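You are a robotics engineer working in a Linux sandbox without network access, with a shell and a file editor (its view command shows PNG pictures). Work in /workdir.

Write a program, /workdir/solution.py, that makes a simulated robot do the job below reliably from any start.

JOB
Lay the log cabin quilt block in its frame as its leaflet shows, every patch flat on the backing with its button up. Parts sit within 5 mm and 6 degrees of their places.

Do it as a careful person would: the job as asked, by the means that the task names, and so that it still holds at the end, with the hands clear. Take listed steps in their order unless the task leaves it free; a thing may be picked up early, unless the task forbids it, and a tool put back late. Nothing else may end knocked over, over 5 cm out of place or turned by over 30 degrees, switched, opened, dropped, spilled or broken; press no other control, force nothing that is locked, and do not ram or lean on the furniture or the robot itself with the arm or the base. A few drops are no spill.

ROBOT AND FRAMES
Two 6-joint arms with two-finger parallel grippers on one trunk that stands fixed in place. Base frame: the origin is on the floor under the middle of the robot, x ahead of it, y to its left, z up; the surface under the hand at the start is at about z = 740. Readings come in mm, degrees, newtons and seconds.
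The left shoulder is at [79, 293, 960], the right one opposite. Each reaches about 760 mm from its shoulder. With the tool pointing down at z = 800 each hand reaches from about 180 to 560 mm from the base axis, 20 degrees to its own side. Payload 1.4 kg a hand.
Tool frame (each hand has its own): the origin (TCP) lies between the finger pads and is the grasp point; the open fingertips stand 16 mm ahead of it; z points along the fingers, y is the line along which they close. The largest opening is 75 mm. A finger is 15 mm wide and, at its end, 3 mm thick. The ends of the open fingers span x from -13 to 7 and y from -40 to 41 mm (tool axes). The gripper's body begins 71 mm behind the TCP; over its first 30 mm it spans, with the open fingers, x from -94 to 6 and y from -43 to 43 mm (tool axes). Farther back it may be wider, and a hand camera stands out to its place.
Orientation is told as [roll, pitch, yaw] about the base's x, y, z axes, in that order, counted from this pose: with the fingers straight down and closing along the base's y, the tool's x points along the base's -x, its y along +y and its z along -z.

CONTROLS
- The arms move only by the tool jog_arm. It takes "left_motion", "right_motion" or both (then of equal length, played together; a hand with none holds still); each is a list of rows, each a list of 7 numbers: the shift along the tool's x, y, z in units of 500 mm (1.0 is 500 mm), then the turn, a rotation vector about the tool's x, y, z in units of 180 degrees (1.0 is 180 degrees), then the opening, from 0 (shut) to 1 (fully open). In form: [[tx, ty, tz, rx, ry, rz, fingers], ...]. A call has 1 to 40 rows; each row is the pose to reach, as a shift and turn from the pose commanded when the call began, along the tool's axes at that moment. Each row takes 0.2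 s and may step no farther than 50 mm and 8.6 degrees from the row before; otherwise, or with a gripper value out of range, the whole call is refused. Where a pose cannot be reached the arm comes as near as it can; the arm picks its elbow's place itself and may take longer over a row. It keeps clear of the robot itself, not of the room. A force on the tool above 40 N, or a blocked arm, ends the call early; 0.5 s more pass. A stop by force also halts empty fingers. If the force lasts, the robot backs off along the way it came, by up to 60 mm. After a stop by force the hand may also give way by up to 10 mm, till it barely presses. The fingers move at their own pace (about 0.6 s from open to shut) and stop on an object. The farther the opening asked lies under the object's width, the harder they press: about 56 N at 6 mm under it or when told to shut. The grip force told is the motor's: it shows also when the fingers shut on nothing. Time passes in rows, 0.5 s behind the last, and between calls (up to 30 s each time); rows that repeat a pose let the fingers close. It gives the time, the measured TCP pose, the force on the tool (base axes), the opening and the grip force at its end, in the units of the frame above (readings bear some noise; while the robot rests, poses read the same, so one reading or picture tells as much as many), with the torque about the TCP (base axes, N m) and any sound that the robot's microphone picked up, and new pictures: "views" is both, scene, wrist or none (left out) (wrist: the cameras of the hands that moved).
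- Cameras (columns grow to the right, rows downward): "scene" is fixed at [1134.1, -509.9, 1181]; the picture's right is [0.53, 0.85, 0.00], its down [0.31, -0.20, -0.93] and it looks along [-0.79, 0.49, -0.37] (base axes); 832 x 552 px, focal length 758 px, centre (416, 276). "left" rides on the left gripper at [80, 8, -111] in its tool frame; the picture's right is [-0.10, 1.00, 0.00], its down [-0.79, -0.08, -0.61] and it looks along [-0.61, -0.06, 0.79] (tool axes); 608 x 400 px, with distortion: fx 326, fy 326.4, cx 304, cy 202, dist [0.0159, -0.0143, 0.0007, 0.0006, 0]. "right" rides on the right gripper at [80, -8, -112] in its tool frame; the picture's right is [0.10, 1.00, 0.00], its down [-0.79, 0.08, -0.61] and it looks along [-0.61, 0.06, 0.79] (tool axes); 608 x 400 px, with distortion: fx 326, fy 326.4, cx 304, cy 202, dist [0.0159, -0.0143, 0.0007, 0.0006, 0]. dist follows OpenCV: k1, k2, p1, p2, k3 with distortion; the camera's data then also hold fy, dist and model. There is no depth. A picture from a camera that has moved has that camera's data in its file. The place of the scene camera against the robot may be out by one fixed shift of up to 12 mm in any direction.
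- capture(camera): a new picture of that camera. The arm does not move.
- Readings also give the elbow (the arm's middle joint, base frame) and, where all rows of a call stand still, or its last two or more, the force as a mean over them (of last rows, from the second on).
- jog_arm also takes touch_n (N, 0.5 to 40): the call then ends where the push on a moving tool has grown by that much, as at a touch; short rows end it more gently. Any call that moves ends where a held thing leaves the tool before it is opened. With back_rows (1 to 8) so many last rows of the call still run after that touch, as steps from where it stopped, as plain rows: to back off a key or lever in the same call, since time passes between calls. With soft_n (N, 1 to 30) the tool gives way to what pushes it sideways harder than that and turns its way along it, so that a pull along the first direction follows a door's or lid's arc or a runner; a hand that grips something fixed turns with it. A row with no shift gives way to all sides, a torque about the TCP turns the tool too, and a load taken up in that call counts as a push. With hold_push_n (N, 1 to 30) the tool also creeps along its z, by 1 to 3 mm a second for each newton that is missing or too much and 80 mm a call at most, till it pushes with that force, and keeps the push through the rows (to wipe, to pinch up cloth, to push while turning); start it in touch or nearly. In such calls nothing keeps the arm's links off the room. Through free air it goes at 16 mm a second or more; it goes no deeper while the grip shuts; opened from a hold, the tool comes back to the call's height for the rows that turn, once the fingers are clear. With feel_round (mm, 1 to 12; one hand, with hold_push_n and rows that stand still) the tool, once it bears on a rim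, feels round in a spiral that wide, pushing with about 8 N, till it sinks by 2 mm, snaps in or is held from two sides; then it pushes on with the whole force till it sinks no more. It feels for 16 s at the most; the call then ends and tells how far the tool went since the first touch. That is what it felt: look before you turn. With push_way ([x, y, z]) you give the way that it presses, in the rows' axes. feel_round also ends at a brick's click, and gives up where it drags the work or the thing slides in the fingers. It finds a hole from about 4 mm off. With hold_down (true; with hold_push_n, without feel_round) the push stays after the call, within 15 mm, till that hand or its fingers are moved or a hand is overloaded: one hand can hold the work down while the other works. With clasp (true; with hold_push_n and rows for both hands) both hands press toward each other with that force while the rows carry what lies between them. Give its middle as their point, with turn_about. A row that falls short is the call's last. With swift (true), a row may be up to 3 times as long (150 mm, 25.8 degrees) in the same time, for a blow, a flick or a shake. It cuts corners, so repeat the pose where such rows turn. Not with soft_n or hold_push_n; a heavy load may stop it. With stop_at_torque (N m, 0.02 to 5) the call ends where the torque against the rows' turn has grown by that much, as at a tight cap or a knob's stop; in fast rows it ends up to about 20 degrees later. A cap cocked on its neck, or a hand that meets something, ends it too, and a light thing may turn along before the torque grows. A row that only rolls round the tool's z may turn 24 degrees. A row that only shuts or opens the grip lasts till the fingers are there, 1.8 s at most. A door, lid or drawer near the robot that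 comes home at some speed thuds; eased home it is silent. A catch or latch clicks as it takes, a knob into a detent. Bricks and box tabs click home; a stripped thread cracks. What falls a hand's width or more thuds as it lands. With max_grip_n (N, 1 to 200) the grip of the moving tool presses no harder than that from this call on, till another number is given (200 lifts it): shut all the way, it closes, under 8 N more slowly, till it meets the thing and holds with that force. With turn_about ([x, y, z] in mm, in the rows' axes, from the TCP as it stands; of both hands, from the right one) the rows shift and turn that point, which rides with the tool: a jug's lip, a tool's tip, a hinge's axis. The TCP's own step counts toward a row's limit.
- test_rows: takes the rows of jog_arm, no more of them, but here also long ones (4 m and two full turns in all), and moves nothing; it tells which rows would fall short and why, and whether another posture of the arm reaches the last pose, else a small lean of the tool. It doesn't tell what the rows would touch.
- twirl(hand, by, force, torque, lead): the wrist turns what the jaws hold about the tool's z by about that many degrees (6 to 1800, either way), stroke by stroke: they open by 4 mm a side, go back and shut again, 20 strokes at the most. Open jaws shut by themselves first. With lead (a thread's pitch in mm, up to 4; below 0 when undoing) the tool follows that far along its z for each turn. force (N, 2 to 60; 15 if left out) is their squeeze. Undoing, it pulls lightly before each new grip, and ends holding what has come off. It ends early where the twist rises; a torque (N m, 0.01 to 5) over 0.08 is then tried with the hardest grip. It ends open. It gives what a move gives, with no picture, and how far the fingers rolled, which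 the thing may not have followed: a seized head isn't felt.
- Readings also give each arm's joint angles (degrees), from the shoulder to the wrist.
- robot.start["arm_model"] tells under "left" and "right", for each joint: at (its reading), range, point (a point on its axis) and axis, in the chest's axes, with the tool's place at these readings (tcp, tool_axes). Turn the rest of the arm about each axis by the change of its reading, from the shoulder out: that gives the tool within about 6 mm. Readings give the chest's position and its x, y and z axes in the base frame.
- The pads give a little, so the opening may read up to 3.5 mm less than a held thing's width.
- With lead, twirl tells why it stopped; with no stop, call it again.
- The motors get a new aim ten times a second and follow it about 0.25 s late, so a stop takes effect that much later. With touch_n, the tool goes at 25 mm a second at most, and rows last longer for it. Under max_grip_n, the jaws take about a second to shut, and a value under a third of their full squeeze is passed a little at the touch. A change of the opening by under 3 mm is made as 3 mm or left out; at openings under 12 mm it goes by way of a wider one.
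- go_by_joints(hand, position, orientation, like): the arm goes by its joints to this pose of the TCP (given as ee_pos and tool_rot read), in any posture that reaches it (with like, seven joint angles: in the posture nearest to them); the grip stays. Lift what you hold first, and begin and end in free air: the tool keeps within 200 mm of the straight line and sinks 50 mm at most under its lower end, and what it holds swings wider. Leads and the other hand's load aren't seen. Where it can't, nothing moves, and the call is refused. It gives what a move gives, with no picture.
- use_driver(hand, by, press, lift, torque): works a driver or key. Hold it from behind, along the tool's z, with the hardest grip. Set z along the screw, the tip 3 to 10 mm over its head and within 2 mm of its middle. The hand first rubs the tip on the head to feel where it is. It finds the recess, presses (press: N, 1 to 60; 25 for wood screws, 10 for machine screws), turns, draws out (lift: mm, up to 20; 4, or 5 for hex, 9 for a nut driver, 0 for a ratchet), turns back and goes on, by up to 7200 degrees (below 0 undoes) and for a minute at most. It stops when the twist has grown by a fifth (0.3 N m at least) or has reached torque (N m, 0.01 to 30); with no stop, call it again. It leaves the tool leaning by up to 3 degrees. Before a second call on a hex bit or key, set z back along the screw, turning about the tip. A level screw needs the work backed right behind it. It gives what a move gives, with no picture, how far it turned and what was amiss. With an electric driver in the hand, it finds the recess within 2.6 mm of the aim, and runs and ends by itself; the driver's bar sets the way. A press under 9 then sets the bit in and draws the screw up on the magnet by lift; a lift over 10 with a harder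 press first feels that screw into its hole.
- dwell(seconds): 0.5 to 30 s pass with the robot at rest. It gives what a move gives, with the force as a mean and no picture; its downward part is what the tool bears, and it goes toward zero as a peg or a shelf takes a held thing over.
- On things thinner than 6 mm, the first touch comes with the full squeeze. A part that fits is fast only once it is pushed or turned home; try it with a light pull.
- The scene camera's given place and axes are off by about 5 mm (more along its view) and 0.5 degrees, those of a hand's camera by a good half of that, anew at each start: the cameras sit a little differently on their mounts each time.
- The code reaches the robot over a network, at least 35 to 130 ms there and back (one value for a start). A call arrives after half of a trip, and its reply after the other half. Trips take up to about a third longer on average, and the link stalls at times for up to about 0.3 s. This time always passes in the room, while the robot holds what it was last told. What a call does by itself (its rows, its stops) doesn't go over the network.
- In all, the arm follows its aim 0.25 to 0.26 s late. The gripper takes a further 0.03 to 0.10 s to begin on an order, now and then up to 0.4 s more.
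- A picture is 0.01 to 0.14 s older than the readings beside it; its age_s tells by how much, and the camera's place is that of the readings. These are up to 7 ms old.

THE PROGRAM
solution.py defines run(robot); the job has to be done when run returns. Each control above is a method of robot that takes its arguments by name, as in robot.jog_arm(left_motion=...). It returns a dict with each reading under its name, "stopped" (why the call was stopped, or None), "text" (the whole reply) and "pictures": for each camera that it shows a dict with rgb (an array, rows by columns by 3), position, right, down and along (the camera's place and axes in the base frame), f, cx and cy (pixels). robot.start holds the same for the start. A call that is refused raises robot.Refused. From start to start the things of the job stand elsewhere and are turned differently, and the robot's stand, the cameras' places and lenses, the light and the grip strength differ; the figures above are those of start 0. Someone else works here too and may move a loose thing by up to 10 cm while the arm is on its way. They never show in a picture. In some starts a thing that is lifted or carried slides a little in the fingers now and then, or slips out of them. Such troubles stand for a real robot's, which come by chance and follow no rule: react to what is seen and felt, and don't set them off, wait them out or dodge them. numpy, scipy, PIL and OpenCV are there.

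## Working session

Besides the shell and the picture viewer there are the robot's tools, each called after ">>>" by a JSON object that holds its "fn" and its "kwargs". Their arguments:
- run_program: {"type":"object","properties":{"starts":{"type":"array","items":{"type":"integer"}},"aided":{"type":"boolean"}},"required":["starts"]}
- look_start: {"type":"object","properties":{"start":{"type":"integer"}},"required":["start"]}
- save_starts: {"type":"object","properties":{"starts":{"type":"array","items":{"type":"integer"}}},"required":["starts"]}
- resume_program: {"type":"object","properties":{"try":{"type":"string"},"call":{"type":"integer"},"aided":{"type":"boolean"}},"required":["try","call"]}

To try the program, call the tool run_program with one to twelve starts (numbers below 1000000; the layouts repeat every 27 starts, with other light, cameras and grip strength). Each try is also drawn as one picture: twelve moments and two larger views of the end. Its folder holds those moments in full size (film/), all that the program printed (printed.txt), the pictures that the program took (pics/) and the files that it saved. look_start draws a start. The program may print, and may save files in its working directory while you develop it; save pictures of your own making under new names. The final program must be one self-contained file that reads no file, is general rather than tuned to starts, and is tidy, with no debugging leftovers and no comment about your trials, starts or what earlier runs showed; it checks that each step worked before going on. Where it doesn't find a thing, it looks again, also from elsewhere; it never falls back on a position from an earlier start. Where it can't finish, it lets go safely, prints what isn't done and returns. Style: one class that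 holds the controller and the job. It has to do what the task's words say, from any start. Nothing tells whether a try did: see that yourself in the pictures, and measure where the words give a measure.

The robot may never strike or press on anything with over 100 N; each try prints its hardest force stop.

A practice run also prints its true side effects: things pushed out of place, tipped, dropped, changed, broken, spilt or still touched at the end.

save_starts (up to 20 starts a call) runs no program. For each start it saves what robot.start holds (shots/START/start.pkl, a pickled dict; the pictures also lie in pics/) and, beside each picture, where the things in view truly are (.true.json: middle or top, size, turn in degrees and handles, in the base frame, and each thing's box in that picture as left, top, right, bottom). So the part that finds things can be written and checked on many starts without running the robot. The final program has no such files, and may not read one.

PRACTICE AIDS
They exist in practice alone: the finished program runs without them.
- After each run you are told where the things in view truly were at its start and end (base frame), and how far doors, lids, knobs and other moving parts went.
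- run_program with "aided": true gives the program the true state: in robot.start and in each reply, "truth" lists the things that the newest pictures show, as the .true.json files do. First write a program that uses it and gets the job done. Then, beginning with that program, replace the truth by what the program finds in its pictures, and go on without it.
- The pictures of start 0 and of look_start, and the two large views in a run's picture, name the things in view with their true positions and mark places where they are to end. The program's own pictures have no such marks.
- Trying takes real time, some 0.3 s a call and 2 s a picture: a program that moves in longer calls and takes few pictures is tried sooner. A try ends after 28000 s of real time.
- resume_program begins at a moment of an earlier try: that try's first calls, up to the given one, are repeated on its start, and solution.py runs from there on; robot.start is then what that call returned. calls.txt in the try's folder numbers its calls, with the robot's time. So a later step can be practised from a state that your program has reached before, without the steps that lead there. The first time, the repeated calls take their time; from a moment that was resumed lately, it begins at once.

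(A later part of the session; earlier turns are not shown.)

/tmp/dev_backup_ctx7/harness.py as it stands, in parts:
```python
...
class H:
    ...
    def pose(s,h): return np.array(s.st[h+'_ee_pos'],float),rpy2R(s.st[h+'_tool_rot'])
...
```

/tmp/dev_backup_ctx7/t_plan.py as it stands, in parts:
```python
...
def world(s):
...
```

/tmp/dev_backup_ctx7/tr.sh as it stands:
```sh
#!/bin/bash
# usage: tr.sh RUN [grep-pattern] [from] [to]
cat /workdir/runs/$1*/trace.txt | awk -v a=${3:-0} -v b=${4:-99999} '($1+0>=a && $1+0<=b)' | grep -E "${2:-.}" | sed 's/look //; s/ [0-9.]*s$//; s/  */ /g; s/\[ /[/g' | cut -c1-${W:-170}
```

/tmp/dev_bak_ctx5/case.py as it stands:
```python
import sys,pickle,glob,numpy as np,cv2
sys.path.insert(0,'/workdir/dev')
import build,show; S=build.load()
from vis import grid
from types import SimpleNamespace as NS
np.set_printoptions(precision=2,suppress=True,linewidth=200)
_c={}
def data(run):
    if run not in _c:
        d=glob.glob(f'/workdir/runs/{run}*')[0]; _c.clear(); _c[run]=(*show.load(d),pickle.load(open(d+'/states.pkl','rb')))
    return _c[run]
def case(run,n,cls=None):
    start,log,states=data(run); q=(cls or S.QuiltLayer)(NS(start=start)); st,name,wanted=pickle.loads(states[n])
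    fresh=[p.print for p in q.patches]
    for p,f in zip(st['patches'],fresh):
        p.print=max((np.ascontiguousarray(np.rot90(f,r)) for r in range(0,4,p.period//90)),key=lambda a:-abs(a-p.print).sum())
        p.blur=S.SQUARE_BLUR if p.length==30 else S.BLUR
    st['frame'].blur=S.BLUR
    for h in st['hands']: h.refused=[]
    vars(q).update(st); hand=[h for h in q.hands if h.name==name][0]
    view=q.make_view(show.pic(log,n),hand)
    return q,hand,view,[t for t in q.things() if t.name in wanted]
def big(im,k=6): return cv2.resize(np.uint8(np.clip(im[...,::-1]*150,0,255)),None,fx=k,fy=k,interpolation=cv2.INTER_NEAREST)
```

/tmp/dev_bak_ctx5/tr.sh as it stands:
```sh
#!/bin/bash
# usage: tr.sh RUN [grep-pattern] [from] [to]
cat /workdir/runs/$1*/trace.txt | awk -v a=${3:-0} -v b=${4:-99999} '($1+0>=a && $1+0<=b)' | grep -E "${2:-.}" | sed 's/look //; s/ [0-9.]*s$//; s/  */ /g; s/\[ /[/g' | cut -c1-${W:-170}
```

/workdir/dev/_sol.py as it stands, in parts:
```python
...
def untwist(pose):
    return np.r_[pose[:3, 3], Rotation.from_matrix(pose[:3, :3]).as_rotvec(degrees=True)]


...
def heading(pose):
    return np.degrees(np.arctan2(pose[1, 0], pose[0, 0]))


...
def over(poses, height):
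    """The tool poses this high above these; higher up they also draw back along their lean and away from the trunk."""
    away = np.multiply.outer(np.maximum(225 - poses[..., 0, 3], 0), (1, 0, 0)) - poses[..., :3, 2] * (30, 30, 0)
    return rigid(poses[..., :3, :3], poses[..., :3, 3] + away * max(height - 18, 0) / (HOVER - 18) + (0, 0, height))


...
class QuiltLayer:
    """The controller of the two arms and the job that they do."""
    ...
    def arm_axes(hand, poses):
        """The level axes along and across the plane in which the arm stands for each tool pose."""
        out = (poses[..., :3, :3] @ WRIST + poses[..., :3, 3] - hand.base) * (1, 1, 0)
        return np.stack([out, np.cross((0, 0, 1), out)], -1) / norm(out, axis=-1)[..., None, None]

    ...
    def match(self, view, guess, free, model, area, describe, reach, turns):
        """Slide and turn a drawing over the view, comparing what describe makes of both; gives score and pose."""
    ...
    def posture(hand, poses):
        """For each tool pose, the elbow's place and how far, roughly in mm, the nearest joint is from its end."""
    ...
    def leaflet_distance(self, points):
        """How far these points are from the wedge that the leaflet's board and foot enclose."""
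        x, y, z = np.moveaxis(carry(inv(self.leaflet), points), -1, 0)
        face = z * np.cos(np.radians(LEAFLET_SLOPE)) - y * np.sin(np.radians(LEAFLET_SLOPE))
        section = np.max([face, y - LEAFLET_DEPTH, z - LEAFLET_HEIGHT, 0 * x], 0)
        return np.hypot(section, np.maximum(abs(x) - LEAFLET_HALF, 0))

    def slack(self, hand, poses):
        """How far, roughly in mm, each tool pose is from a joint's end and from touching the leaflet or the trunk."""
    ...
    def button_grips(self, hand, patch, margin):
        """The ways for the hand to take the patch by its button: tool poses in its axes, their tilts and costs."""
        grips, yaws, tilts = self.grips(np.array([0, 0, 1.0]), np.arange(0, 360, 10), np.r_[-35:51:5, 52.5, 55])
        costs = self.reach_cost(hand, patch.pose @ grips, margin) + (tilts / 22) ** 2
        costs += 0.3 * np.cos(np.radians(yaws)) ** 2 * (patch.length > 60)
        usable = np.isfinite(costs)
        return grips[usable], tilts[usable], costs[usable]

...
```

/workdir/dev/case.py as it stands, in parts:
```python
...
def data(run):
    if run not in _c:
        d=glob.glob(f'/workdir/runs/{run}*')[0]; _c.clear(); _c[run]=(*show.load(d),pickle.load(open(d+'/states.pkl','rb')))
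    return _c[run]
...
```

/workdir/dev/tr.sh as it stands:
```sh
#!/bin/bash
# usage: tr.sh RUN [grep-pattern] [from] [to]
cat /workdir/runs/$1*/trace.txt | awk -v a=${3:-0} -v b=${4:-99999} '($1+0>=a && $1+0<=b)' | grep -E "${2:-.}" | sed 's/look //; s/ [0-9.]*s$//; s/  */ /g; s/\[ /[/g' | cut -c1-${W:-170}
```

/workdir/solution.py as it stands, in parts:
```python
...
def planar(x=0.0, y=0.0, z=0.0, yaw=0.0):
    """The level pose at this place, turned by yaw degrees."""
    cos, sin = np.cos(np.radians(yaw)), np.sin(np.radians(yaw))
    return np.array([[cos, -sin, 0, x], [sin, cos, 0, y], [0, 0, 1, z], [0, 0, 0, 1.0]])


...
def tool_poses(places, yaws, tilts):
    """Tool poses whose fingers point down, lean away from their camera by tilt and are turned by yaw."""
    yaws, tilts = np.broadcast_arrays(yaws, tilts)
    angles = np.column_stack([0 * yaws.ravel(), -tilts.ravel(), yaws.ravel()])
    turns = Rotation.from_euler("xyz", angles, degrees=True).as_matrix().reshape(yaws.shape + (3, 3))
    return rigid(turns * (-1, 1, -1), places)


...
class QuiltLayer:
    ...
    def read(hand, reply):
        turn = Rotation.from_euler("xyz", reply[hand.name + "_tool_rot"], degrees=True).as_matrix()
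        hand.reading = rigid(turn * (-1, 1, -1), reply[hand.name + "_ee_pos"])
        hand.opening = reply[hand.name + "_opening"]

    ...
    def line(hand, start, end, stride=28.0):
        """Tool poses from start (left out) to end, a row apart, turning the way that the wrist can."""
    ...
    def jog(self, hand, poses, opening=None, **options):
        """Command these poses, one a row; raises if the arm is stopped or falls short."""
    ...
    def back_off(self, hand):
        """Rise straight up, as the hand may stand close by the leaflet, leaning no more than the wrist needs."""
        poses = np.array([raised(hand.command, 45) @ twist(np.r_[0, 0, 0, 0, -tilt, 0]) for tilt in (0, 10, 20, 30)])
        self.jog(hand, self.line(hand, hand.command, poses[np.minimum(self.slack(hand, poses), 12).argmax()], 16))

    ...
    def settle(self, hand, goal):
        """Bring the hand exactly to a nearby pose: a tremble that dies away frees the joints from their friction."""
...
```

```bash
cd /workdir/dev && cat > t_sag.py <<'E'
from case import *
import os
for run in sorted(os.path.basename(p) for r in sys.argv[1:] for p in glob.glob(f'/workdir/runs/{r}*')):
    if not os.path.exists(f'/workdir/runs/{run}/states.pkl'): continue
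    start,log,states=data(run); A={}
    for n in sorted(states):
        st,name,w=pickle.loads(states[n]); h=[h for h in st['hands'] if h.name==name][0]
        if n<2 or name+'_motion' not in log[n-2][1]: continue
        rows=np.array(log[n-2][1][name+'_motion'])
        ax=S.QuiltLayer.arm_axes(h,h.command); d=(h.reading-h.command)[:3,3]; v=np.r_[d@ax,d[2]]
        z=h.reading[2,3]
        kind=None
        if h.load and len(rows)>=21 and (np.diff(np.sign(np.diff(rows[-15:,2])))!=0).sum()>=4: kind='settle'
        elif not h.load and 778<z<800 and len(rows)<12 and h.opening<30: kind='lower'
        if kind: A.setdefault((name,kind),[]).append(np.r_[v,np.linalg.norm(h.reading[:2,3]-h.base[:2])])
    for name in ('right','left'):
        if (name,'settle') in A and (name,'lower') in A:
            s,l=np.array(A[name,'settle']),np.array(A[name,'lower'])
            print(run[:15],name[0],'settle',len(s),s.mean(0).round(1),s.std(0).round(1)[:3],'lower',len(l),l.mean(0).round(1),l.std(0).round(1)[:3])
E
python t_sag.py 031 032 033
```

```text
031_start1015 r settle 5 [ -0.8  -0.1  -1.4 468.8] [0.5 0.5 1. ] lower 8 [  1.1   0.2   3.6 465.1] [0.5 1.1 0.8]
031_start1015 l settle 4 [ -0.4  -0.5  -0.  418.5] [0.1 0.9 0.5] lower 4 [  0.8   0.1   3.1 416. ] [0.2 0.9 0.9]
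031_start1017 r settle 6 [ -1.   -0.7  -1.2 466.4] [0.8 0.5 0.6] lower 8 [  0.6  -0.3   2.9 450.3] [0.6 0.9 1.5]
031_start1017 l settle 3 [ -1.7   0.1  -2.7 477.3] [0.4 0.7 0.2] lower 4 [  0.7  -0.8   2.5 381.8] [0.9 0.9 0.6]
031_start1019 r settle 11 [ -0.4  -0.3  -0.3 381.8] [0.5 0.7 0.5] lower 11 [  0.9  -0.    2.8 432.8] [0.4 0.6 0.9]
031_start1020 r settle 9 [ -0.4   0.6  -0.3 456.5] [0.8 0.7 1.5] lower 11 [  1.2  -0.1   3.7 443.7] [0.5 1.1 1.3]
031_start1021 r settle 9 [ -0.3   0.   -1.  359.7] [0.7 0.5 0.6] lower 14 [  0.4  -0.8   2.3 463.5] [0.7 1.  1.3]
031_start1023 r settle 9 [ -0.2   0.5  -0.1 358.7] [0.4 0.6 0.5] lower 14 [  0.9   0.4   3.4 440.8] [0.7 1.2 1. ]
031_start1024 r settle 10 [ -0.2   0.4  -0.9 299.3] [0.6 0.5 0.3] lower 15 [  1.3  -0.3   3.6 448.8] [0.6 1.2 1.2]
031_start1025 r settle 10 [ -0.6   0.3  -0.9 296.1] [0.3 0.5 0.3] lower 14 [  1.   -0.1   3.5 468.5] [0.8 1.1 1.3]
031_start1026 r settle 9 [ -0.2   0.3  -0.7 404.6] [0.6 0.6 0.5] lower 12 [  0.6  -0.3   2.5 376.6] [0.9 0.9 1.2]
031_start1035 r settle 6 [ -0.8   0.1  -2.2 457.6] [0.5 0.6 0.8] lower 14 [  0.7  -0.1   2.5 434.5] [0.8 1.2 1.5]
031_start1035 l settle 8 [ -0.2  -0.1  -0.9 442.3] [0.5 0.5 0.6] lower 10 [  0.9   0.1   2.1 352.7] [0.6 1.1 0.9]
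031_start1039 r settle 9 [ -1.    0.2  -0.5 434.4] [0.7 0.5 0.5] lower 11 [  0.5  -0.1   3.3 422.9] [0.4 1.  1.1]
031_start1041 r settle 14 [ -1.2   2.   -1.3 302.9] [0.9 1.  0.8] lower 14 [  1.6   1.1   4.2 424.3] [1.1 1.1 2. ]
032_start2002 l settle 9 [ -0.1  -0.7  -0.1 452.4] [0.7 0.5 0.8] lower 14 [  1.2   0.5   3.2 444.4] [0.8 0.9 1. ]
032_start2004 r settle 9 [ -0.5   0.4  -1.3 437.5] [0.5 0.3 0.5] lower 12 [  1.7  -0.2   3.4 414. ] [0.8 1.  1.2]
032_start2006 r settle 9 [ -0.8   0.4  -0.9 398.7] [0.6 0.7 0.6] lower 11 [  1.5   0.8   3.6 414.8] [0.5 1.3 1.4]
032_start2006 l settle 1 [ -1.    1.4  -1.  456.1] [0. 0. 0.] lower 1 [  1.2   0.5   0.9 176. ] [0. 0. 0.]
032_start2007 r settle 3 [ -0.6  -0.4  -1.9 480.1] [1.2 0.6 1. ] lower 6 [  1.    0.3   2.4 406.8] [0.4 0.7 1.1]
032_start2007 l settle 6 [  0.1  -0.3  -0.5 472.3] [0.5 0.5 0.7] lower 9 [  1.   -0.2   1.9 360.3] [0.4 1.  1.1]
032_start2009 r settle 18 [ -0.6   0.3  -0.8 425.4] [0.8 0.5 1. ] lower 23 [  1.2  -0.2   2.8 406.3] [0.8 0.9 1. ]
032_start2010 r settle 9 [  0.6   0.1  -0.1 329.8] [0.6 0.7 0.4] lower 11 [  1.2  -0.8   3.  417.6] [0.5 1.3 1.3]
032_start2012 r settle 10 [ -0.8  -0.1  -0.6 379.1] [0.6 0.8 0.6] lower 15 [  1.   -1.3   3.6 458.1] [0.7 1.  1.4]
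032_start2013 r settle 66 [ -1.5   4.4   2.  253.5] [0.6 0.9 0.7] lower 41 [  0.8   4.    6.2 371.2] [1.3 2.1 2.6]
032_start2015 r settle 9 [ -0.3  -0.4  -0.4 443.9] [0.8 0.8 0.7] lower 10 [  0.9  -0.8   2.8 423.7] [0.8 0.7 1.2]
032_start2021 r settle 6 [  0.1  -0.1  -0.1 374.6] [0.4 0.4 0.5] lower 7 [  1.8  -0.3   4.6 464.4] [0.6 1.  0.8]
032_start2021 l settle 3 [ -1.    0.2  -2.1 538.4] [0.6 0.1 0.8] lower 6 [  1.2   0.2   3.6 465. ] [1.  0.9 1.1]
032_start2023 r settle 10 [  0.   -0.3  -0.8 452.2] [0.4 0.8 1. ] lower 14 [  1.3  -0.2   3.  415.5] [0.6 1.3 1. ]
033_start2009 r settle 14 [ -0.9   1.5  -2.7 414.1] [1.  1.5 2.3] lower 11 [  0.4   0.4   2.  435.1] [1.3 2.8 2. ]
033_start2013 r settle 19 [ -1.8   0.3  -2.8 283.6] [2.5 1.  1.5] lower 15 [  0.7   0.8   3.7 439.7] [1.6 1.1 1.5]
033_start2028 l settle 10 [ -0.3   0.1  -1.2 418.6] [0.4 0.5 0.7] lower 11 [  0.9   1.3   2.5 408.2] [0.3 0.6 0.9]
033_start2036 r settle 14 [ -0.2  -0.1  -2.1 386.9] [0.5 0.8 0.7] lower 13 [  1.3  -1.1   2.1 439. ] [0.6 0.8 1.6]
033_start2040 r settle 2 [ -0.6  -0.5  -0.6 302.6] [0.2 0.2 0.1] lower 6 [  1.4  -0.8   3.6 444.9] [0.4 1.2 0.9]
033_start2067 r settle 12 [  0.1  -0.7  -0.4 315. ] [0.6 0.5 0.6] lower 12 [  1.1  -1.2   3.1 410.5] [0.7 1.  1. ]
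```

```bash
cd /workdir/dev && cat > t_g.py <<'E'
from case import *
run=sys.argv[1]; start,log,states=data(run); name=sys.argv[2]
for n,(c,kw,r) in enumerate(log,1):
    if 'text' in r and c=='jog_arm': print(n,'TEXT',r['text'][:700].replace('\n',' | '))
    if n in states:
        st,nm,w=pickle.loads(states[n]); h=[h for h in st['hands'] if h.name==nm][0]
        if nm==name and h.reading[2,3]>850 and n>int(sys.argv[3]): print(n,h.reading[:3,3].round(),(h.reading-h.command)[:3,3],S.untwist(h.reading@np.linalg.inv(h.command))[3:])
E
python t_g.py 033_start2013 right 100
```

```text
32 TEXT clock: 127.9 | left_ee_pos: [202.6, 173.3, 876.3] | left_tool_rot: [1.5, -10.4, 62.5] | left_wrist_force: [1.8, -0.6, 0.5] | left_moment: [0.06, 0.07, -0.07] | left_opening: 75.0 | left_grip_force: 0.0 | left_joint angles: [37.5, -12.4, 0.0, 138.6, 57.2, 100.0, 100.5] | left_elbow: [30.9, 322.0, 1217.9] | left hand out of reach, approached as far as the arm can: row 17 (row 17: the arm would meet the robot's body; short by 3.0 mm and 1.0 degrees) | right_ee_pos: [358.4, -339.3, 1090.4] | right_tool_rot: [-0.1, -34.7, -7.6] | right_wrist_force: [-0.7, 0.0, -0.1] | right_moment: [-0.02, 0.0, 0.03] | right_opening: 75.0 | right_grip_force: 0.1 | right_joint angles: [-7.4, -11.7, 0.0, 93.5, 63.5, 90.1, 0.1] | right_elbow: [27.0,
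111 [ 347. -253.  856.] [-1.01 -1.58  0.96] [-0.09 -0.1   0.62]
130 [ 346. -256.  857.] [ 0.98 -1.49  1.64] [ 0.01 -0.24 -0.17]
150 [ 346. -252.  856.] [-0.04 -0.39  1.23] [ 0.02 -0.32  0.38]
153 TEXT clock: 409.9 | left_ee_pos: [357.6, 342.9, 1085.9] | left_tool_rot: [0.1, -34.6, 8.6] | left_wrist_force: [-0.5, -0.9, 0.9] | left_moment: [0.0, 0.0, 0.03] | left_opening: 22.8 | left_grip_force: 0.0 | left_joint angles: [-8.0, -12.0, 0.0, 94.8, 62.6, 90.4, 0.5] | left_elbow: [25.1, 294.9, 1217.8] | right_ee_pos: [183.9, 163.5, 807.4] | right_tool_rot: [1.6, 20.9, -25.6] | right_wrist_force: [4.0, 5.3, -0.5] | right_moment: [-0.04, 0.02, 0.09] | right_opening: 24.2 | right_grip_force: 0.2 | right_joint angles: [63.0, 53.4, 0.0, 72.7, 52.7, 69.1, 89.1] | right_elbow: [164.9, -93.1, 1117.0] | right hand out of reach, approached as far as the arm can: row 5 (row 5: the arm would meet the robot's body; short by 8.0 mm and 0.0 de
155 [ 333. -259.  864.] [ 0.78  2.43 -1.14] [ 0.67  0.49 -0.18]
158 TEXT clock: 425.6 | left_ee_pos: [357.7, 342.8, 1085.9] | left_tool_rot: [0.1, -34.6, 8.6] | left_wrist_force: [-0.7, 0.1, -0.2] | left_moment: [0.01, 0.0, 0.04] | left_opening: 22.8 | left_grip_force: 0.0 | left_joint angles: [-8.0, -12.0, 0.0, 94.8, 62.6, 90.4, 0.5] | left_elbow: [25.1, 294.9, 1217.8] | right_ee_pos: [178.7, 167.5, 815.8] | right_tool_rot: [2.6, 11.2, -15.5] | right_wrist_force: [1.3, 2.4, 0.4] | right_moment: [-0.04, 0.03, 0.02] | right_opening: 24.2 | right_grip_force: 0.1 | right_joint angles: [66.7, 54.6, 0.0, 65.0, 59.3, 78.6, 82.6] | right_elbow: [153.0, -83.9, 1113.0] | right hand out of reach, approached as far as the arm can: row 7 (row 7: the arm would meet the robot's body; short by 8.0 mm and 0.0 de
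160 [ 343. -259.  857.] [-1.94  1.42 -2.65] [ 0.9  -0.37 -0.15]
178 [ 344. -255.  852.] [-1.7   0.85 -2.53] [ 0.68 -0.42 -0.13]
198 [ 346. -255.  851.] [-2.76  0.06 -4.07] [ 0.78 -0.05 -0.46]
216 [ 347. -251.  854.] [-2.4   2.19 -1.69] [ 0.91 -0.46 -0.57]
236 [ 347. -255.  854.] [-2.19  0.84 -1.6 ] [ 0.87 -0.37 -0.59]
255 [ 341. -252.  856.] [-2.22  0.81 -0.64] [ 0.56 -0.2   0.49]
273 [ 343. -253.  854.] [-2.29 -0.6  -2.19] [ 0.79 -0.02 -0.52]
293 [ 349. -252.  856.] [-1.19  0.65 -0.03] [ 0.4  -0.12  0.3 ]
326 TEXT clock: 836.1 | left_ee_pos: [357.0, 343.3, 1087.5] | left_tool_rot: [0.3, -34.9, 8.5] | left_wrist_force: [0.9, -0.1, 0.7] | left_moment: [0.0, -0.01, -0.02] | left_opening: 23.3 | left_grip_force: 0.1 | left_joint angles: [-8.1, -12.3, 0.0, 94.7, 62.7, 90.5, 0.3] | left_elbow: [24.0, 295.2, 1218.0] | right_ee_pos: [288.3, -276.0, 791.5] | right_tool_rot: [5.0, -31.0, 58.3] | right_wrist_force: [-2.1, 1.3, 4.6] | right_moment: [-0.34, 0.05, -0.13] | right_opening: 13.0 | right_grip_force: 56.8 | right_joint angles: [-6.5, 5.2, 0.0, 148.8, 16.8, 59.9, -63.7] | right_elbow: [103.9, -305.0, 1223.1] | right joints allow a turn about the tool's z of: [200.0, -50.0] | chest position: [-0.1, 0.0, 960.1] | chest axes: [[1.0, 0.0001, 0.0
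334 [ 342. -254.  859.] [ 4.07 -0.4  -5.17] [-0.5  -0.85  0.87]
350 [ 350. -252.  856.] [ 2.41  1.87 -2.88] [-0.49 -1.25  1.14]
392 [ 352. -245.  851.] [ 1.37  1.11 -5.38] [ 0.   -0.7   0.06]
412 [ 361. -254.  853.] [ 2.67  1.49 -2.91] [-0.13 -1.31  0.25]
```

```bash
cd /workdir && cat dev/build.py && cat > dev/exp_sync.py <<'E'

np.set_printoptions(precision=2, suppress=True, linewidth=200)
def run(robot):
    q = QuiltLayer(robot); h = q.hands[0]
    def show(tag):
        print(tag, (h.reading - h.command)[:3, 3], untwist(h.reading @ inv(h.command))[3:])
    home = tool_poses((330, -260, 880), 10.0, 5.0)
    q.back_off(h)
    q.jog(h, q.line(h, h.command, home)); show("arrived")
    q.settle(h, home); h.drift = np.zeros(3); show("settled")
    for target in (tool_poses((330, -660, 1000), -60.0, 0.0) , tool_poses((120, -260, 880), 10.0, 0.0)):
        try:
            q.jog(h, q.line(h, h.command, planar(0, 0, 0) @ target)); print("reached")
        except RuntimeError as e:
            print(e)
        q.jog(h, q.line(h, h.command, home)); show("back")
        q.settle(h, home); h.drift = np.zeros(3); show("settled")
        j = robot.dwell(seconds=0.5)
        rot = Rotation.from_matrix(h.command[:3, :3] * (-1, 1, -1)).as_euler("xyz", degrees=True)
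        r = robot.go_by_joints(hand="right", position=h.command[:3, 3].tolist(), orientation=rot.tolist(), like=j["right_joint angles"])
        q.read(h, r); show("by joints"); print(r["clock"] - j["clock"], r["stopped"], j["right_joint angles"], r["right_joint angles"])
        q.settle(h, home); h.drift = np.zeros(3); show("settled")
    print(r["text"][-600:])
E
python dev/build.py exp_sync.py && tail -5 solution.py | cut -c1-100
```

```text
import base64,sys,textwrap,os
D=os.path.dirname(os.path.abspath(__file__))
def blob(f): return '"""\n'+'\n'.join(textwrap.wrap(base64.b64encode(open(f'{D}/{f}','rb').read()).decode(),120))+'\n"""'
def source(parts):
    s=''.join(open(f'{D}/{p}').read() for p in parts if os.path.exists(f'{D}/{p}'))
    return s+f'\n\n# The nine prints side by side at 1 mm a pixel, as a JPEG picture.\nPRINTS = {blob("prints.jpg")}\n\n# The face of the leaflet at 8 mm a pixel, as a JPEG picture.\nLEAFLET = {blob("leaflet.jpg")}\n'
def load():
    open(f'{D}/_sol.py','w').write(source(['part1.py','part2.py','part3.py'])); import importlib; sys.path.insert(0,D); return importlib.import_module('_sol')
if __name__=='__main__':
    s=source(['part1.py','part2.py','part3.py'])
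    for extra in sys.argv[1:]: s+='\n\n'+open(f'{D}/{extra}').read()
    compile(s,'solution.py','exec'); open(f'{D}/../solution.py','w').write(s); print(len(s.split('\n')),'lines')
1765 lines
        rot = Rotation.from_matrix(h.command[:3, :3] * (-1, 1, -1)).as_euler("xyz", degrees=True)
        r = robot.go_by_joints(hand="right", position=h.command[:3, 3].tolist(), orientation=rot.tol
        q.read(h, r); show("by joints"); print(r["clock"] - j["clock"], r["stopped"], j["right_joint
        q.settle(h, home); h.drift = np.zeros(3); show("settled")
    print(r["text"][-600:])
```

>>> {"fn": "run_program", "kwargs": {"starts": [0]}}

```text
start 0: the program ran to its end; ended at 42 s after 15 calls; force stops 0; side effects: none; picture: runs/034_start0/film.png
truly, at the start (base frame, mm): quilt block frame middle [649.0, 75.0, 749.0], turned 22.0 degrees; square patch middle [191.0, 66.0, 753.0], turned -28.0 degrees; square patch middle [456.0, 123.0, 753.0], turned 19.0 degrees; strip patch middle [379.0, -18.0, 753.0], turned 10.0 degrees; strip patch middle [310.0, -140.0, 753.0], turned 104.0 degrees; strip patch middle [304.0, 111.0, 753.0], turned -20.0 degrees; strip patch middle [405.0, -160.0, 753.0], turned -69.0 degrees; strip patch middle [298.0, -27.0, 753.0], turned 29.0 degrees; strip patch middle [391.0, 119.0, 753.0], turned -10.0 degrees; strip patch middle [478.0, -11.0, 753.0], turned -8.0 degrees; quilt block leaflet middle [502.0, 321.0, 873.0], turned 0.0 degrees
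truly, at the end (base frame, mm): quilt block frame middle [649.0, 75.0, 749.0], turned 22.0 degrees; square patch middle [191.0, 66.0, 753.0], turned -28.0 degrees; square patch middle [456.0, 123.0, 753.0], turned 19.0 degrees; strip patch middle [379.0, -18.0, 753.0], turned 10.0 degrees; strip patch middle [310.0, -140.0, 753.0], turned 104.0 degrees; strip patch middle [304.0, 111.0, 753.0], turned -20.0 degrees; strip patch middle [405.0, -160.0, 753.0], turned -69.0 degrees; strip patch middle [298.0, -27.0, 753.0], turned 29.0 degrees; strip patch middle [391.0, 119.0, 753.0], turned -10.0 degrees; strip patch middle [478.0, -11.0, 753.0], turned -8.0 degrees; quilt block leaflet middle [502.0, 321.0, 873.0], turned 0.0 degrees
arrived [2.1 1.3 0.9] [ 0.03 -0.2  -0.2 ]
settled [-0.2  0.3 -1. ] [-0.15  0.28  0.09]
the right arm fell short (out of reach)
back [-4.6  3.6  9.8] [ 1.23  0.51 -0.59]
settled [-3.3  3.1  6.9] [ 1.16  0.91 -0.69]
by joints [0.9 0.7 1.9] [ 0.33 -0.15 -0.07]
0.8000000000000007 None [8.5, 8.9, 0.0, 116.0, 50.8, 88.7, -0.8] [8.5, 9.2, 0.0, 116.7, 48.8, 89.6, -1.4]
settled [-1.6  0.3 -1.2] [ 0.14  0.33 -0.18]
the right arm fell short (out of reach)
back [-1.7  4.3 -2.7] [-0.16 -0.23 -0.02]
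settled [-1.9  0.8 -3.4] [-0.18 -0.13 -0.02]
by joints [-1.1  0.5 -0.3] [-0.21  0.06  0.08]
0.9000000000000057 None [8.9, 9.3, 0.0, 118.0, 47.6, 90.1, -1.1] [8.9, 9.3, 0.0, 117.2, 48.6, 90.1, -1.3]
settled [-1.2 -0.5 -0.5] [-0.25  0.26 -0.12]
0.1, 0.0]
left_wrist_force: [0.3, -0.2, -0.5]
left_moment: [0.02, -0.03, -0.01]
left_opening: 74.9
left_grip_force: 0.0
left_joint angles: [20.6, 19.9, 0.0, 86.0, 73.9, 89.7, 20.6]
left_elbow: [162.9, 260.9, 1208.0]
right_ee_pos: [328.9, -259.5, 879.7]
right_tool_rot: [-0.2, -4.9, 10.1]
right_wrist_force: [-1.7, -1.0, -1.3]
right_moment: [-0.04, -0.07, 0.05]
right_opening: 74.9
right_grip_force: 0.0
right_joint angles: [8.9, 9.3, 0.0, 117.2, 48.6, 90.1, -1.3]
right_elbow: [122.0, -290.2, 1220.8]
chest position: [-0.2, -0.0, 959.9]
chest axes: [[1.0, 0.0, 0.0], [0.0, 1.0, 0.0], [0.0, 0.0, 1.0]]
```

```bash
cd /workdir/dev && cat > t_press.py <<'E'
import sys,glob,re,collections
C=collections.defaultdict(list)
for r in sys.argv[1:]:
    for f in sorted(glob.glob(f'/workdir/runs/{r}*/trace.txt')):
        cur=None; L=open(f).read().split('\n'); out=[]
        for i,l in enumerate(L):
            m=re.match(r'\d+ LAY (\w+)',l)
            if m: cur=[m.group(1),0,[]]; out.append(cur)
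            if 'PRESS' in l and cur:
                cur[1]+=1; m=re.search(r'cell\[(.*?)\]',L[i+1]); cur[2].append(m and [float(x) for x in m.group(1).split()][:3])
        for c in out: C[c[0]].append(c[1])
        print(f.split('/')[-2],' '.join(f"{c[0][:2]}{c[1]}:{c[2][0]}" for c in out if c[1]>1))
for k,v in C.items(): print(k,collections.Counter(v))
E
python t_press.py 031 032 033
```

```text
031_start1015 
031_start1017 
031_start1019 
031_start1020 cr2:[4.1, -1.5, 9.3]
031_start1021 cr2:[4.0, -2.1, 9.9]
031_start1023 
031_start1024 pi3:[-0.2, 3.3, 9.7]
031_start1025 pu3:[-3.9, 0.7, 9.2]
031_start1026 
031_start1035 
031_start1039 
031_start1041 pi6:[0.0, 5.5, 9.6] cr3:[4.1, -1.2, 9.9] pu5:[-7.5, 4.3, 9.6]
032_start2002 cr2:[2.4, -3.0, 10.3]
032_start2004 
032_start2006 
032_start2007 
032_start2009 cr3:[4.6, -1.7, 9.3] cr2:[3.1, -1.4, 9.5]
032_start2010 
032_start2012 pi2:[-0.9, 3.0, 9.9]
032_start2013 pu3:[-4.0, 5.1, 10.3] pu6:[-3.4, 3.8, 10.1] pu6:[-2.0, 3.7, 9.3] pu2:[-0.4, 3.5, 6.7] pu6:[-3.7, 3.8, 10.0] pu4:[-4.6, 4.3, 10.0] pu6:[-1.7, 3.9, 8.7] pu3:[-3.6, 3.5, 9.9] pu2:[-0.0, 3.3, 7.3] pu6:[-4.2, 3.5, 10.0] pu4:[-3.7, 4.1, 9.6] pu6:[-0.6, 4.4, 7.9] pu6:[-0.6, 3.5, 7.9] pu6:[-0.2, 3.9, 7.2] pu2:[0.4, 4.3, 6.5] pu6:[-1.8, 3.4, 9.0] pu6:[-0.7, 4.0, 7.9] pu2:[-0.5, 3.5, 7.9] pu6:[-0.5, 3.7, 8.0] pu6:[-5.0, 2.7, 10.3] pu4:[-4.4, 4.1, 10.1] pu2:[-0.0, 3.6, 7.1] pu2:[0.1, 3.6, 6.6] pu4:[-0.6, 3.8, 8.5]
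032_start2015 
032_start2021 
032_start2023 cr4:[2.8, -2.5, 9.9]
033_start2009 cr2:[3.4, -1.3, 9.5] pu5:[-5.4, -0.5, 10.0]
033_start2013 pu6:[-10.1, 2.0, 9.4] pu6:[-6.6, -0.9, 9.6] pu2:[-3.1, -0.5, 9.7]
033_start2028 pi2:[1.3, 4.5, 12.1] cr3:[4.9, -2.0, 9.3]
033_start2036 cr3:[4.5, -1.7, 9.1] pu5:[-3.3, 0.9, 9.5]
033_start2040 
033_start2067 cr3:[4.6, -1.9, 9.7] pu4:[-4.2, -0.4, 11.0]
red Counter({1: 30})
yellow Counter({1: 30, 0: 5})
white Counter({1: 29})
teal Counter({1: 29})
blue Counter({1: 29, 0: 1})
pink Counter({1: 25, 2: 2, 3: 1, 6: 1})
cream Counter({1: 18, 2: 5, 3: 5, 0: 1, 4: 1})
green Counter({1: 30})
purple Counter({1: 25, 6: 14, 2: 7, 4: 5, 3: 3, 5: 3, 0: 3})
```

```bash
cd /workdir/dev && ./tr.sh 033_start2040 '.' 120 | cut -c1-200 | head -90; cat t_plan.py
```

```text
122 r [351 -42 824] e[0.2 -1.1 2.5] op12.9 ye,bl,pi,cr,gr held[1.4 -1. 17.1] 
124 r [354 -231 822] e[2. -1. 2.3] op12.9 ye,re,te,fr held[1.3 -1. 17.1] cell[-1.3 0.1 44.1 0. 0.3 -0.1]
126 r [354 -228 797] e[1.9 -1. 2.2] op12.9 ye,re,te,fr held[1.5 -1.1 17.2] cell[-0.3 1.9 18.7 0.1 0.2 -0.4]
126 PRESS 3
128 r [353 -230 780] e[2.8 -0.9 2.1] op12.9 ye,re,te,fr held[0.9 -1. 17.2] cell[-1.3 1.4 1.9 0.1 -0.2 -0.4]
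132 r [349 -257 859] e[3.1 -0.6 2.1] op75.0 re,ye,te,fr frame[358.1 -265.3] 6.3
132 block re[0.4 -0.2 -0.2] ye[-0.2 1.7 -0.3] 
132 ASIDE white patch
135 l [236 148 825] e[-0.4 0.8 -1.3] op24.1 wh,bl white patch@[6.8 -27.5 87.4]
136 FAIL RuntimeError: the left arm fell short (out of reach) ['set_aside', 'set_aside', 'pick', 'approach', 'lower', 'jog']
136 RECOVER
141 r [351 -268 838] e[2.9 -0.6 2.1] op75.0 re,ye,fr frame[358.9 -262.9] 6.8
141 block re[-0.4 0.3 -0.2] ye[-0.9 2.2 -0.1] 
141 ASIDE white patch
143 r [240 143 815] e[-1.7 -1.3 1.8] op24.3 wh,bl white patch@[18.8 -19.1 87.3]
143 FAIL RuntimeError: the white patch is out of this grip's reach ['set_aside', 'set_aside', 'pick', 'approach']
143 RECOVER
145 r [325 -248 873] e[2.9 -1. 1.9] op75.0 re,ye,te,fr frame[360.8 -267. ] 6.6
145 block re[0.1 -0.4 -0.3] ye[-0.3 1.1 -0. ] 
145 ASIDE white patch
147 r [226 168 823] e[-0.6 -1.1 2.5] op23.6 bl,cr white patch@[48.7 -7.2 70.1]
147 FAIL RuntimeError: the white patch was not where expected ['set_aside', 'set_aside', 'pick', 'approach', 'expect']
147 RECOVER
151 l [195 185 875] e[1.2 -0.2 -1.4] op74.7 wh,bl white patch@[-29.6 20.7 121.1]
155 r [361 -261 855] e[3.1 -0.5 2.1] op75.0 re,ye,te,fr frame[357.8 -264.1] 6.5
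155 block re[0.1 -0.1 -0.1] ye[-0.4 1.7 0.1] 
155 ASIDE white patch
157 r [240 141 820] e[-1.8 -1.2 1.9] op24.3 wh,bl white patch@[17.6 -18.3 92.4]
158 FAIL RuntimeError: the right arm fell short (out of reach) ['set_aside', 'set_aside', 'pick', 'approach', 'lower', 'jog']
158 RECOVER
160 r [347 -254 862] e[2.7 -0.6 1.9] op75.0 re,ye,te,fr frame[358.3 -266. ] 6.4
160 block re[0.4 -0.1 -0.3] ye[-0.3 1. 0.5] 
160 ASIDE white patch
163 l [222 159 825] e[0.7 0.3 -1.2] op23.6 wh,bl white patch@[14.5 -18.8 79.7]
164 FAIL RuntimeError: the left arm fell short (out of reach) ['set_aside', 'set_aside', 'pick', 'approach', 'lower', 'jog']
164 RECOVER
167 r [361 -258 858] e[3. -0.5 2.1] op75.0 re,ye,te,fr frame[357.2 -264.4] 6.8
167 block re[0.4 -0.1 -0.7] ye[-0. 1.6 0.1] 
167 ASIDE white patch
169 r [224 158 827] e[0. -0.9 2.5] op24.1 bl,cr white patch@[43.5 -8.6 74.3]
169 FAIL RuntimeError: the white patch was not where expected ['set_aside', 'set_aside', 'pick', 'approach', 'expect']
169 RECOVER
173 l [202 184 874] e[0.5 -0.3 -1.6] op74.9 wh,cr white patch@[-41.7 9.8 118.5]
177 r [337 -253 866] e[3.1 -0.9 1.8] op75.0 re,ye,te,fr frame[359.8 -265.2] 6.6
177 block re[0.2 -0.4 -0.4] ye[-0.4 1. 0.1] 
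177 ASIDE white patch
179 r [233 152 825] e[-1.7 -1.4 2.3] op24.3 wh,bl,cr white patch@[37.7 -11.7 84.3]
180 FAIL RuntimeError: the right arm fell short (out of reach) ['set_aside', 'set_aside', 'pick', 'approach', 'lower', 'jog']
180 RECOVER
182 r [337 -270 863] e[2.7 -0.7 2. ] op75.0 re,ye,te,fr frame[359.4 -266. ] 6.5
182 block re[0.2 0.2 0. ] ye[-0.5 1.8 -0. ] 
182 ASIDE white patch
184 r [225 170 827] e[-0.3 -1. 2.5] op24.1 bl,cr white patch@[48.2 -9.1 73.9]
184 FAIL RuntimeError: the white patch was not where expected ['set_aside', 'set_aside', 'pick', 'approach', 'expect']
184 RECOVER
import sys,time; sys.path.insert(0,'dev')
import build; S=build.load()
from vis import *
from types import SimpleNamespace as NS
np.set_printoptions(precision=0,suppress=True,linewidth=200)
def world(s):
    d=pickle.load(open(f'shots/{s}/start.pkl','rb')); t=truth(s); rob=NS(start=d); q=S.QuiltLayer(rob)
    for p,x in zip(q.patches,[x for x in t if 'patch' in x['name']]): p.pose=S.planar(*x['centre'][:2],753,x['yaw']+90)
    f=[x for x in t if 'frame' in x['name']][0]; q.frame.pose=S.planar(*f['centre'][:2],746,f['yaw'])
    q.face=q.find_leaflet([q.make_view(d["pictures"]["scene"])]); q.leaflet_home=q.leaflet
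    q.paint(q.bare,np.array([(165,-345),(800,-345),(800,450),(165,450)]),1)
    def jog(hand,poses,opening=None,**k):
        hand.command=hand.reading=poses[-1]; q.rows+=len(poses)
    q.jog=jog; q.rows=0
    return q
if __name__=='__main__':
  for s in map(int,sys.argv[1:]) if sys.argv[1:] else range(27):
    if s==3: continue
    t0=time.time(); q=world(s); out=[]
    def go(h,a,b):
        q.travel(h,S.over(a,S.HOVER)); q.travel(h,S.over(b,S.HOVER))
    def aside(p,place,keep):
        for k in range(6):
            h,g,pose=q.dare(p.name,q.plan_aside,p,place,keep); out.append('!%d'%q.daring if q.daring else '')
            try: go(h,p.pose@g,pose@g); break
            except RuntimeError as e: out.append('noway')
        q.daring=0; p.pose=pose; out.append(f'[{p.name[:2]}{h.name[0]}{np.degrees(np.arccos(min(1,-g[2,2]))):.0f}]')
    try:
        for h,pts in zip(q.hands,([(640, -110), (510, -220), (350, -270), (240, -190), (250, -20), (400, -20)],[(240,230),(400,140),(580,70)])):
            for pt in pts:
                if not q.view_from(h,pt,270): out.append(f'noview{pt}')
        if not q.layers(q.frame.pose,25):
            place=q.plan_place(); out.append(str(place[:2,3]))
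            for _ in range(9):
                b=q.in_the_way(place,10)
                if not b: break
                aside(min(b,key=lambda p:p.pose[0,3]),place,q.corridor(place,22))
            h,g=q.plan_draw(place,8) or q.plan_draw(place,-10); go(h,q.frame.pose@g,place@g); out.append(f'F{h.name[0]}{np.degrees(np.arccos(-g[2,2])):.0f}'); q.frame.pose=place
        for p in q.patches:
            for _ in range(3):
                pl=q.plan_lay(p,10) or q.plan_lay(p,3)
                if pl: break
                aside(p,q.frame.pose,q.footprint(q.frame,margin=10))
            h,g,c=pl; go(h,p.pose@g,q.frame.pose@c@g); p.pose=q.frame.pose@c; p.in_frame=c; out.append(f'{h.name[0]}{np.degrees(np.arccos(min(1,-g[2,2]))):.0f}')
    except Exception as e: out.append(repr(e))
    print(s,*out,q.rows,f'{time.time()-t0:.0f}s',flush=True)
```

```bash
cd /workdir && python dev/build.py >/dev/null && cat > dev/t_plate.py <<'E'
import sys; sys.path.insert(0,'dev')
from t_plan import *
q=world(15); print([(p.name[:2],p.pose[:2,3],round(S.heading(p.pose))) for p in q.patches])
p=min(q.patches,key=lambda p:p.pose[0,3])
for x in (190,180,170,160):
  p.pose[0,3]=x
  for h in q.hands:
    grips,yaws,tilts=q.grips(np.array([0,0,1.0]),np.arange(0,360,10),np.r_[-35:51:5,52.5,55])
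    P=p.pose@grips
    sl=np.min([q.slack(h,S.over(P,z)) for z in (0,18,54)],0)
    cam=(S.over(P,54)@h.mount)[:,:3,3]; b=p.pose[:3,3]
    xs=b[0]+(cam[:,0]-b[0])*110/(cam[:,2]-753)-168
    print(x,h.name,'best slack by tilt:',' '.join(f"{t:.0f}:{sl[tilts==t].max():.0f}/{np.where(xs>10,sl,-99)[tilts==t].max():.0f}" for t in np.unique(tilts)[::2]))
    g,t,c=q.button_grips(h,p,6)
    if len(c):
        i=c.argmin(); j=np.abs(grips-g[i]).sum((1,2)).argmin(); print('   chosen tilt',t[i],'yaw',round(S.heading(P[j]@np.diag([-1,1,-1,1]))),'slack',sl[j].round(),'sight',xs[j].round(),'cost',c[i].round(1))
E
python dev/t_plate.py
```

```text
[('re', array([547.,  31.]), -106), ('ye', array([465., 105.]), -147), ('wh', array([180., 152.]), -33), ('te', array([ 284., -123.]), -108), ('bl', array([199.,  23.]), -47), ('pi', array([370., -99.]), 116), ('cr', array([294., -14.]), 91), ('gr', array([343.,  64.]), 91), ('pu', array([ 339., -208.]), 7)]
190 right best slack by tilt: -35:4/4 -25:-2/-2 -15:-3/-3 -5:-2/-18 5:-5/-26 15:-21/-27 25:-22/-27 35:-23/-23 45:-15/-15 52:-11/-11
190 left best slack by tilt: -35:4/4 -25:-2/-2 -15:-3/-3 -5:-2/-10 5:-5/-26 15:-21/-26 25:-22/-27 35:-26/-26 45:-26/-26 52:-26/-32
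180 right best slack by tilt: -35:-3/-3 -25:-2/-2 -15:-1/-1 -5:-9/-26 5:-12/-26 15:-21/-32 25:-26/-27 35:-23/-23 45:-22/-22 52:-13/-13
180 left best slack by tilt: -35:-3/-3 -25:-2/-2 -15:-1/-1 -5:-9/-26 5:-12/-26 15:-21/-32 25:-26/-27 35:-26/-26 45:-26/-26 52:-26/-32
170 right best slack by tilt: -35:-6/-6 -25:-5/-5 -15:-11/-21 -5:-13/-26 5:-17/-28 15:-26/-32 25:-26/-27 35:-23/-23 45:-23/-23 52:-22/-22
170 left best slack by tilt: -35:-6/-6 -25:-5/-5 -15:-11/-11 -5:-13/-26 5:-17/-32 15:-26/-32 25:-26/-27 35:-26/-26 45:-26/-26 52:-26/-36
160 right best slack by tilt: -35:-10/-10 -25:-15/-15 -15:-16/-26 -5:-18/-31 5:-26/-32 15:-26/-32 25:-26/-27 35:-24/-24 45:-23/-23 52:-25/-25
160 left best slack by tilt: -35:-10/-10 -25:-15/-15 -15:-16/-26 -5:-18/-32 5:-26/-32 15:-26/-32 25:-26/-27 35:-26/-26 45:-26/-32 52:-26/-41
```

View /workdir/shots/15/pics/000_scene.png

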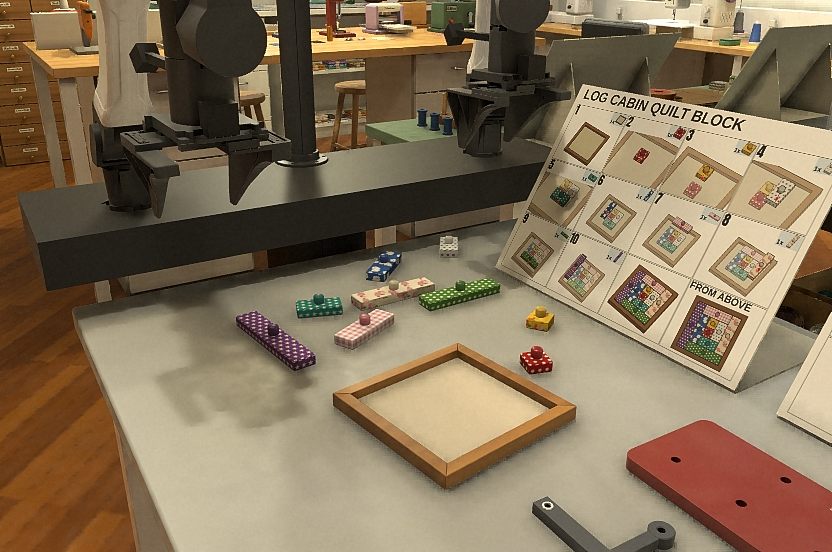

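```bash
cd /workdir && cat dev/t_bound.py; cat > dev/t_plate.py <<'E'
import sys; sys.path.insert(0,'dev')
from t_plan import *
q=world(15); print(q.leaflet[:2,3],S.heading(q.leaflet)); L=q.leaflet
p=min(q.patches,key=lambda p:p.pose[0,3])
def parts(h,P):
    balls=S.HAND_BALLS; elbow,joints=q.posture(h,P)
    m=np.einsum("...ij,nj->...ni",P[...,:3,:3],balls[:,:3])+P[...,None,:3,3]
    x,y,z=np.moveaxis(m-h.base,-1,0)
    plate=(np.hypot(np.maximum(x-S.PLATE_FRONT,0),np.maximum(abs(z+S.PLATE_DROP)-S.PLATE_HALF,0))-balls[:,3]).min(-1)
    sh=(np.linalg.norm([x,y,np.minimum(z+60,0)],axis=0)-S.SHOULDER-balls[:,3]).min(-1)
    w=m[...,9:10,:]; f=w+(elbow[...,None,:]-w)*[[0.25],[0.5],[0.75],[1]]
    room=(q.leaflet_distance(np.concatenate([m,f],-2))-np.r_[balls[:,3],42,42,42,50]).min(-1)
    return np.stack([joints,plate,sh,room],-1)
for x in (190,180,170):
  p.pose[0,3]=x
  for h in q.hands:
    grips,yaws,tilts=q.grips(np.array([0,0,1.0]),np.arange(0,360,10),np.r_[-35:51:5,52.5,55])
    P=p.pose@grips
    sl=np.min([parts(h,S.over(P,z)) for z in (0,18,54)],0)
    cam=(S.over(P,54)@h.mount)[:,:3,3]; b=p.pose[:3,3]
    xs=b[0]+(cam[:,0]-b[0])*110/(cam[:,2]-753)-168
    for i in np.argsort(-sl.min(1))[:5]:
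        print(x,h.name,'tilt',tilts[i],'yaw',round(S.heading(P[i]@np.diag([-1,1,-1,1]))),'joints/plate/shoulder/leaflet',sl[i],'sight',xs[i].round())
E
python dev/t_plate.py
```

```text
from case import *
for run in sys.argv[1:]:
    start,log,states=data(run); q=S.QuiltLayer(NS(start=start))
    for i,(n,kw,r) in enumerate(log):
        if 'text' in r:
            h=q.hands['left_motion' in kw]; q.read(h,r); P=h.reading; B=S.HAND_BALLS
            x,y,z=(S.carry(P,B[:,:3])-h.base).T
            pl=np.hypot(np.maximum(x-S.PLATE_FRONT,0),np.maximum(abs(z+S.PLATE_DROP)-S.PLATE_HALF,0))-B[:,3]; sh=np.linalg.norm([x,y,np.minimum(z+60,0)],axis=0)-S.SHOULDER-B[:,3]
            print(run[-4:],i+1,'plate %.0f ball %d'%(pl.min(),pl.argmin()),'shoulder %.0f ball %d'%(sh.min(),sh.argmin()),'joints %.0f'%q.posture(h,P)[1],'body' if 'body' in r['text'] else 'other')
[474. 169.] 2.2403465018573216
190 right tilt -30.0 yaw -33 joints/plate/shoulder/leaflet [ 50.  11. 331.  10.] sight 39.0
190 right tilt -35.0 yaw -33 joints/plate/shoulder/leaflet [ 53.  11. 332.   9.] sight 45.0
190 right tilt -15.0 yaw -23 joints/plate/shoulder/leaflet [ 36.   9. 342.   9.] sight 19.0
190 right tilt -25.0 yaw -33 joints/plate/shoulder/leaflet [ 47.   8. 329.  11.] sight 32.0
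190 right tilt -5.0 yaw -13 joints/plate/shoulder/leaflet [ 28.   7. 346.   7.] sight 3.0
190 left tilt -30.0 yaw -33 joints/plate/shoulder/leaflet [ 71.  11. 102.  10.] sight 43.0
190 left tilt -35.0 yaw -33 joints/plate/shoulder/leaflet [ 50.  11. 115.   9.] sight 49.0
190 left tilt -15.0 yaw -23 joints/plate/shoulder/leaflet [129.   9.  69.   9.] sight 22.0
190 left tilt -25.0 yaw -33 joints/plate/shoulder/leaflet [92.  8. 89. 11.] sight 37.0
190 left tilt -5.0 yaw -13 joints/plate/shoulder/leaflet [98.  7. 59.  7.] sight 4.0
180 right tilt -35.0 yaw -23 joints/plate/shoulder/leaflet [ 22.   3. 340.   4.] sight 42.0
180 right tilt -35.0 yaw -33 joints/plate/shoulder/leaflet [ 51.   3. 328.  12.] sight 40.0
180 right tilt -30.0 yaw -23 joints/plate/shoulder/leaflet [ 26.   2. 339.   7.] sight 35.0
180 right tilt -30.0 yaw -33 joints/plate/shoulder/leaflet [ 48.   2. 326.  13.] sight 34.0
180 right tilt -25.0 yaw -23 joints/plate/shoulder/leaflet [ 30.   2. 339.  10.] sight 28.0
180 left tilt -35.0 yaw -23 joints/plate/shoulder/leaflet [ 54.   3. 108.   4.] sight 44.0
180 left tilt -35.0 yaw -33 joints/plate/shoulder/leaflet [ 50.   3. 108.  12.] sight 44.0
180 left tilt -30.0 yaw -23 joints/plate/shoulder/leaflet [75.  2. 96.  7.] sight 37.0
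180 left tilt -30.0 yaw -33 joints/plate/shoulder/leaflet [71.  2. 96. 13.] sight 38.0
180 left tilt -25.0 yaw -23 joints/plate/shoulder/leaflet [96.  2. 85. 10.] sight 31.0
170 right tilt -35.0 yaw -23 joints/plate/shoulder/leaflet [ 22.  -3. 336.   5.] sight 37.0
170 right tilt -30.0 yaw -23 joints/plate/shoulder/leaflet [ 26.  -3. 336.   9.] sight 30.0
170 right tilt -20.0 yaw -13 joints/plate/shoulder/leaflet [ 11.  -4. 342.  -1.] sight 17.0
170 right tilt -25.0 yaw -13 joints/plate/shoulder/leaflet [  4.  -4. 343.  -4.] sight 24.0
170 right tilt -25.0 yaw -23 joints/plate/shoulder/leaflet [ 30.  -5. 336.  12.] sight 23.0
170 left tilt -35.0 yaw -23 joints/plate/shoulder/leaflet [ 54.  -3. 102.   5.] sight 39.0
170 left tilt -30.0 yaw -23 joints/plate/shoulder/leaflet [75. -3. 90.  9.] sight 33.0
170 left tilt -20.0 yaw -13 joints/plate/shoulder/leaflet [121.  -4.  73.  -1.] sight 18.0
170 left tilt -25.0 yaw -13 joints/plate/shoulder/leaflet [102.  -4.  82.  -4.] sight 25.0
170 left tilt -25.0 yaw -23 joints/plate/shoulder/leaflet [96. -5. 79. 12.] sight 26.0
```

```bash
cd /workdir/dev && python t_bound.py 033_start2040 033_start2013 032_start2013 031_start1041; grep -l "fell short" ../runs/03[123]*/trace.txt
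```

```text
2040 136 plate -1 ball 0 shoulder 96 ball 11 joints 99 body
2040 137 plate -1 ball 0 shoulder 96 ball 11 joints 98 body
2040 138 plate 8 ball 4 shoulder 96 ball 11 joints 98 body
2040 158 plate 1 ball 0 shoulder 327 ball 6 joints 44 body
2040 164 plate -4 ball 0 shoulder 68 ball 11 joints 138 body
2040 180 plate -4 ball 0 shoulder 341 ball 6 joints 53 body
2013 32 plate 19 ball 0 shoulder 57 ball 5 joints 33 body
2013 153 plate -2 ball 0 shoulder 342 ball 6 joints 56 body
2013 158 plate -7 ball 0 shoulder 351 ball 4 joints 48 body
2013 326 plate 35 ball 11 shoulder 104 ball 8 joints 69 other
2013 32 plate 20 ball 0 shoulder 57 ball 5 joints 32 body
2013 165 plate -3 ball 0 shoulder 342 ball 6 joints 56 body
2013 170 plate -6 ball 0 shoulder 351 ball 4 joints 48 body
2013 176 plate 12 ball 2 shoulder 27 ball 11 joints 95 body
1041 141 plate -7 ball 0 shoulder 349 ball 4 joints 46 body
../runs/031_start1041/trace.txt
../runs/032_start2013/trace.txt
../runs/033_start2013/trace.txt
../runs/033_start2040/trace.txt
```

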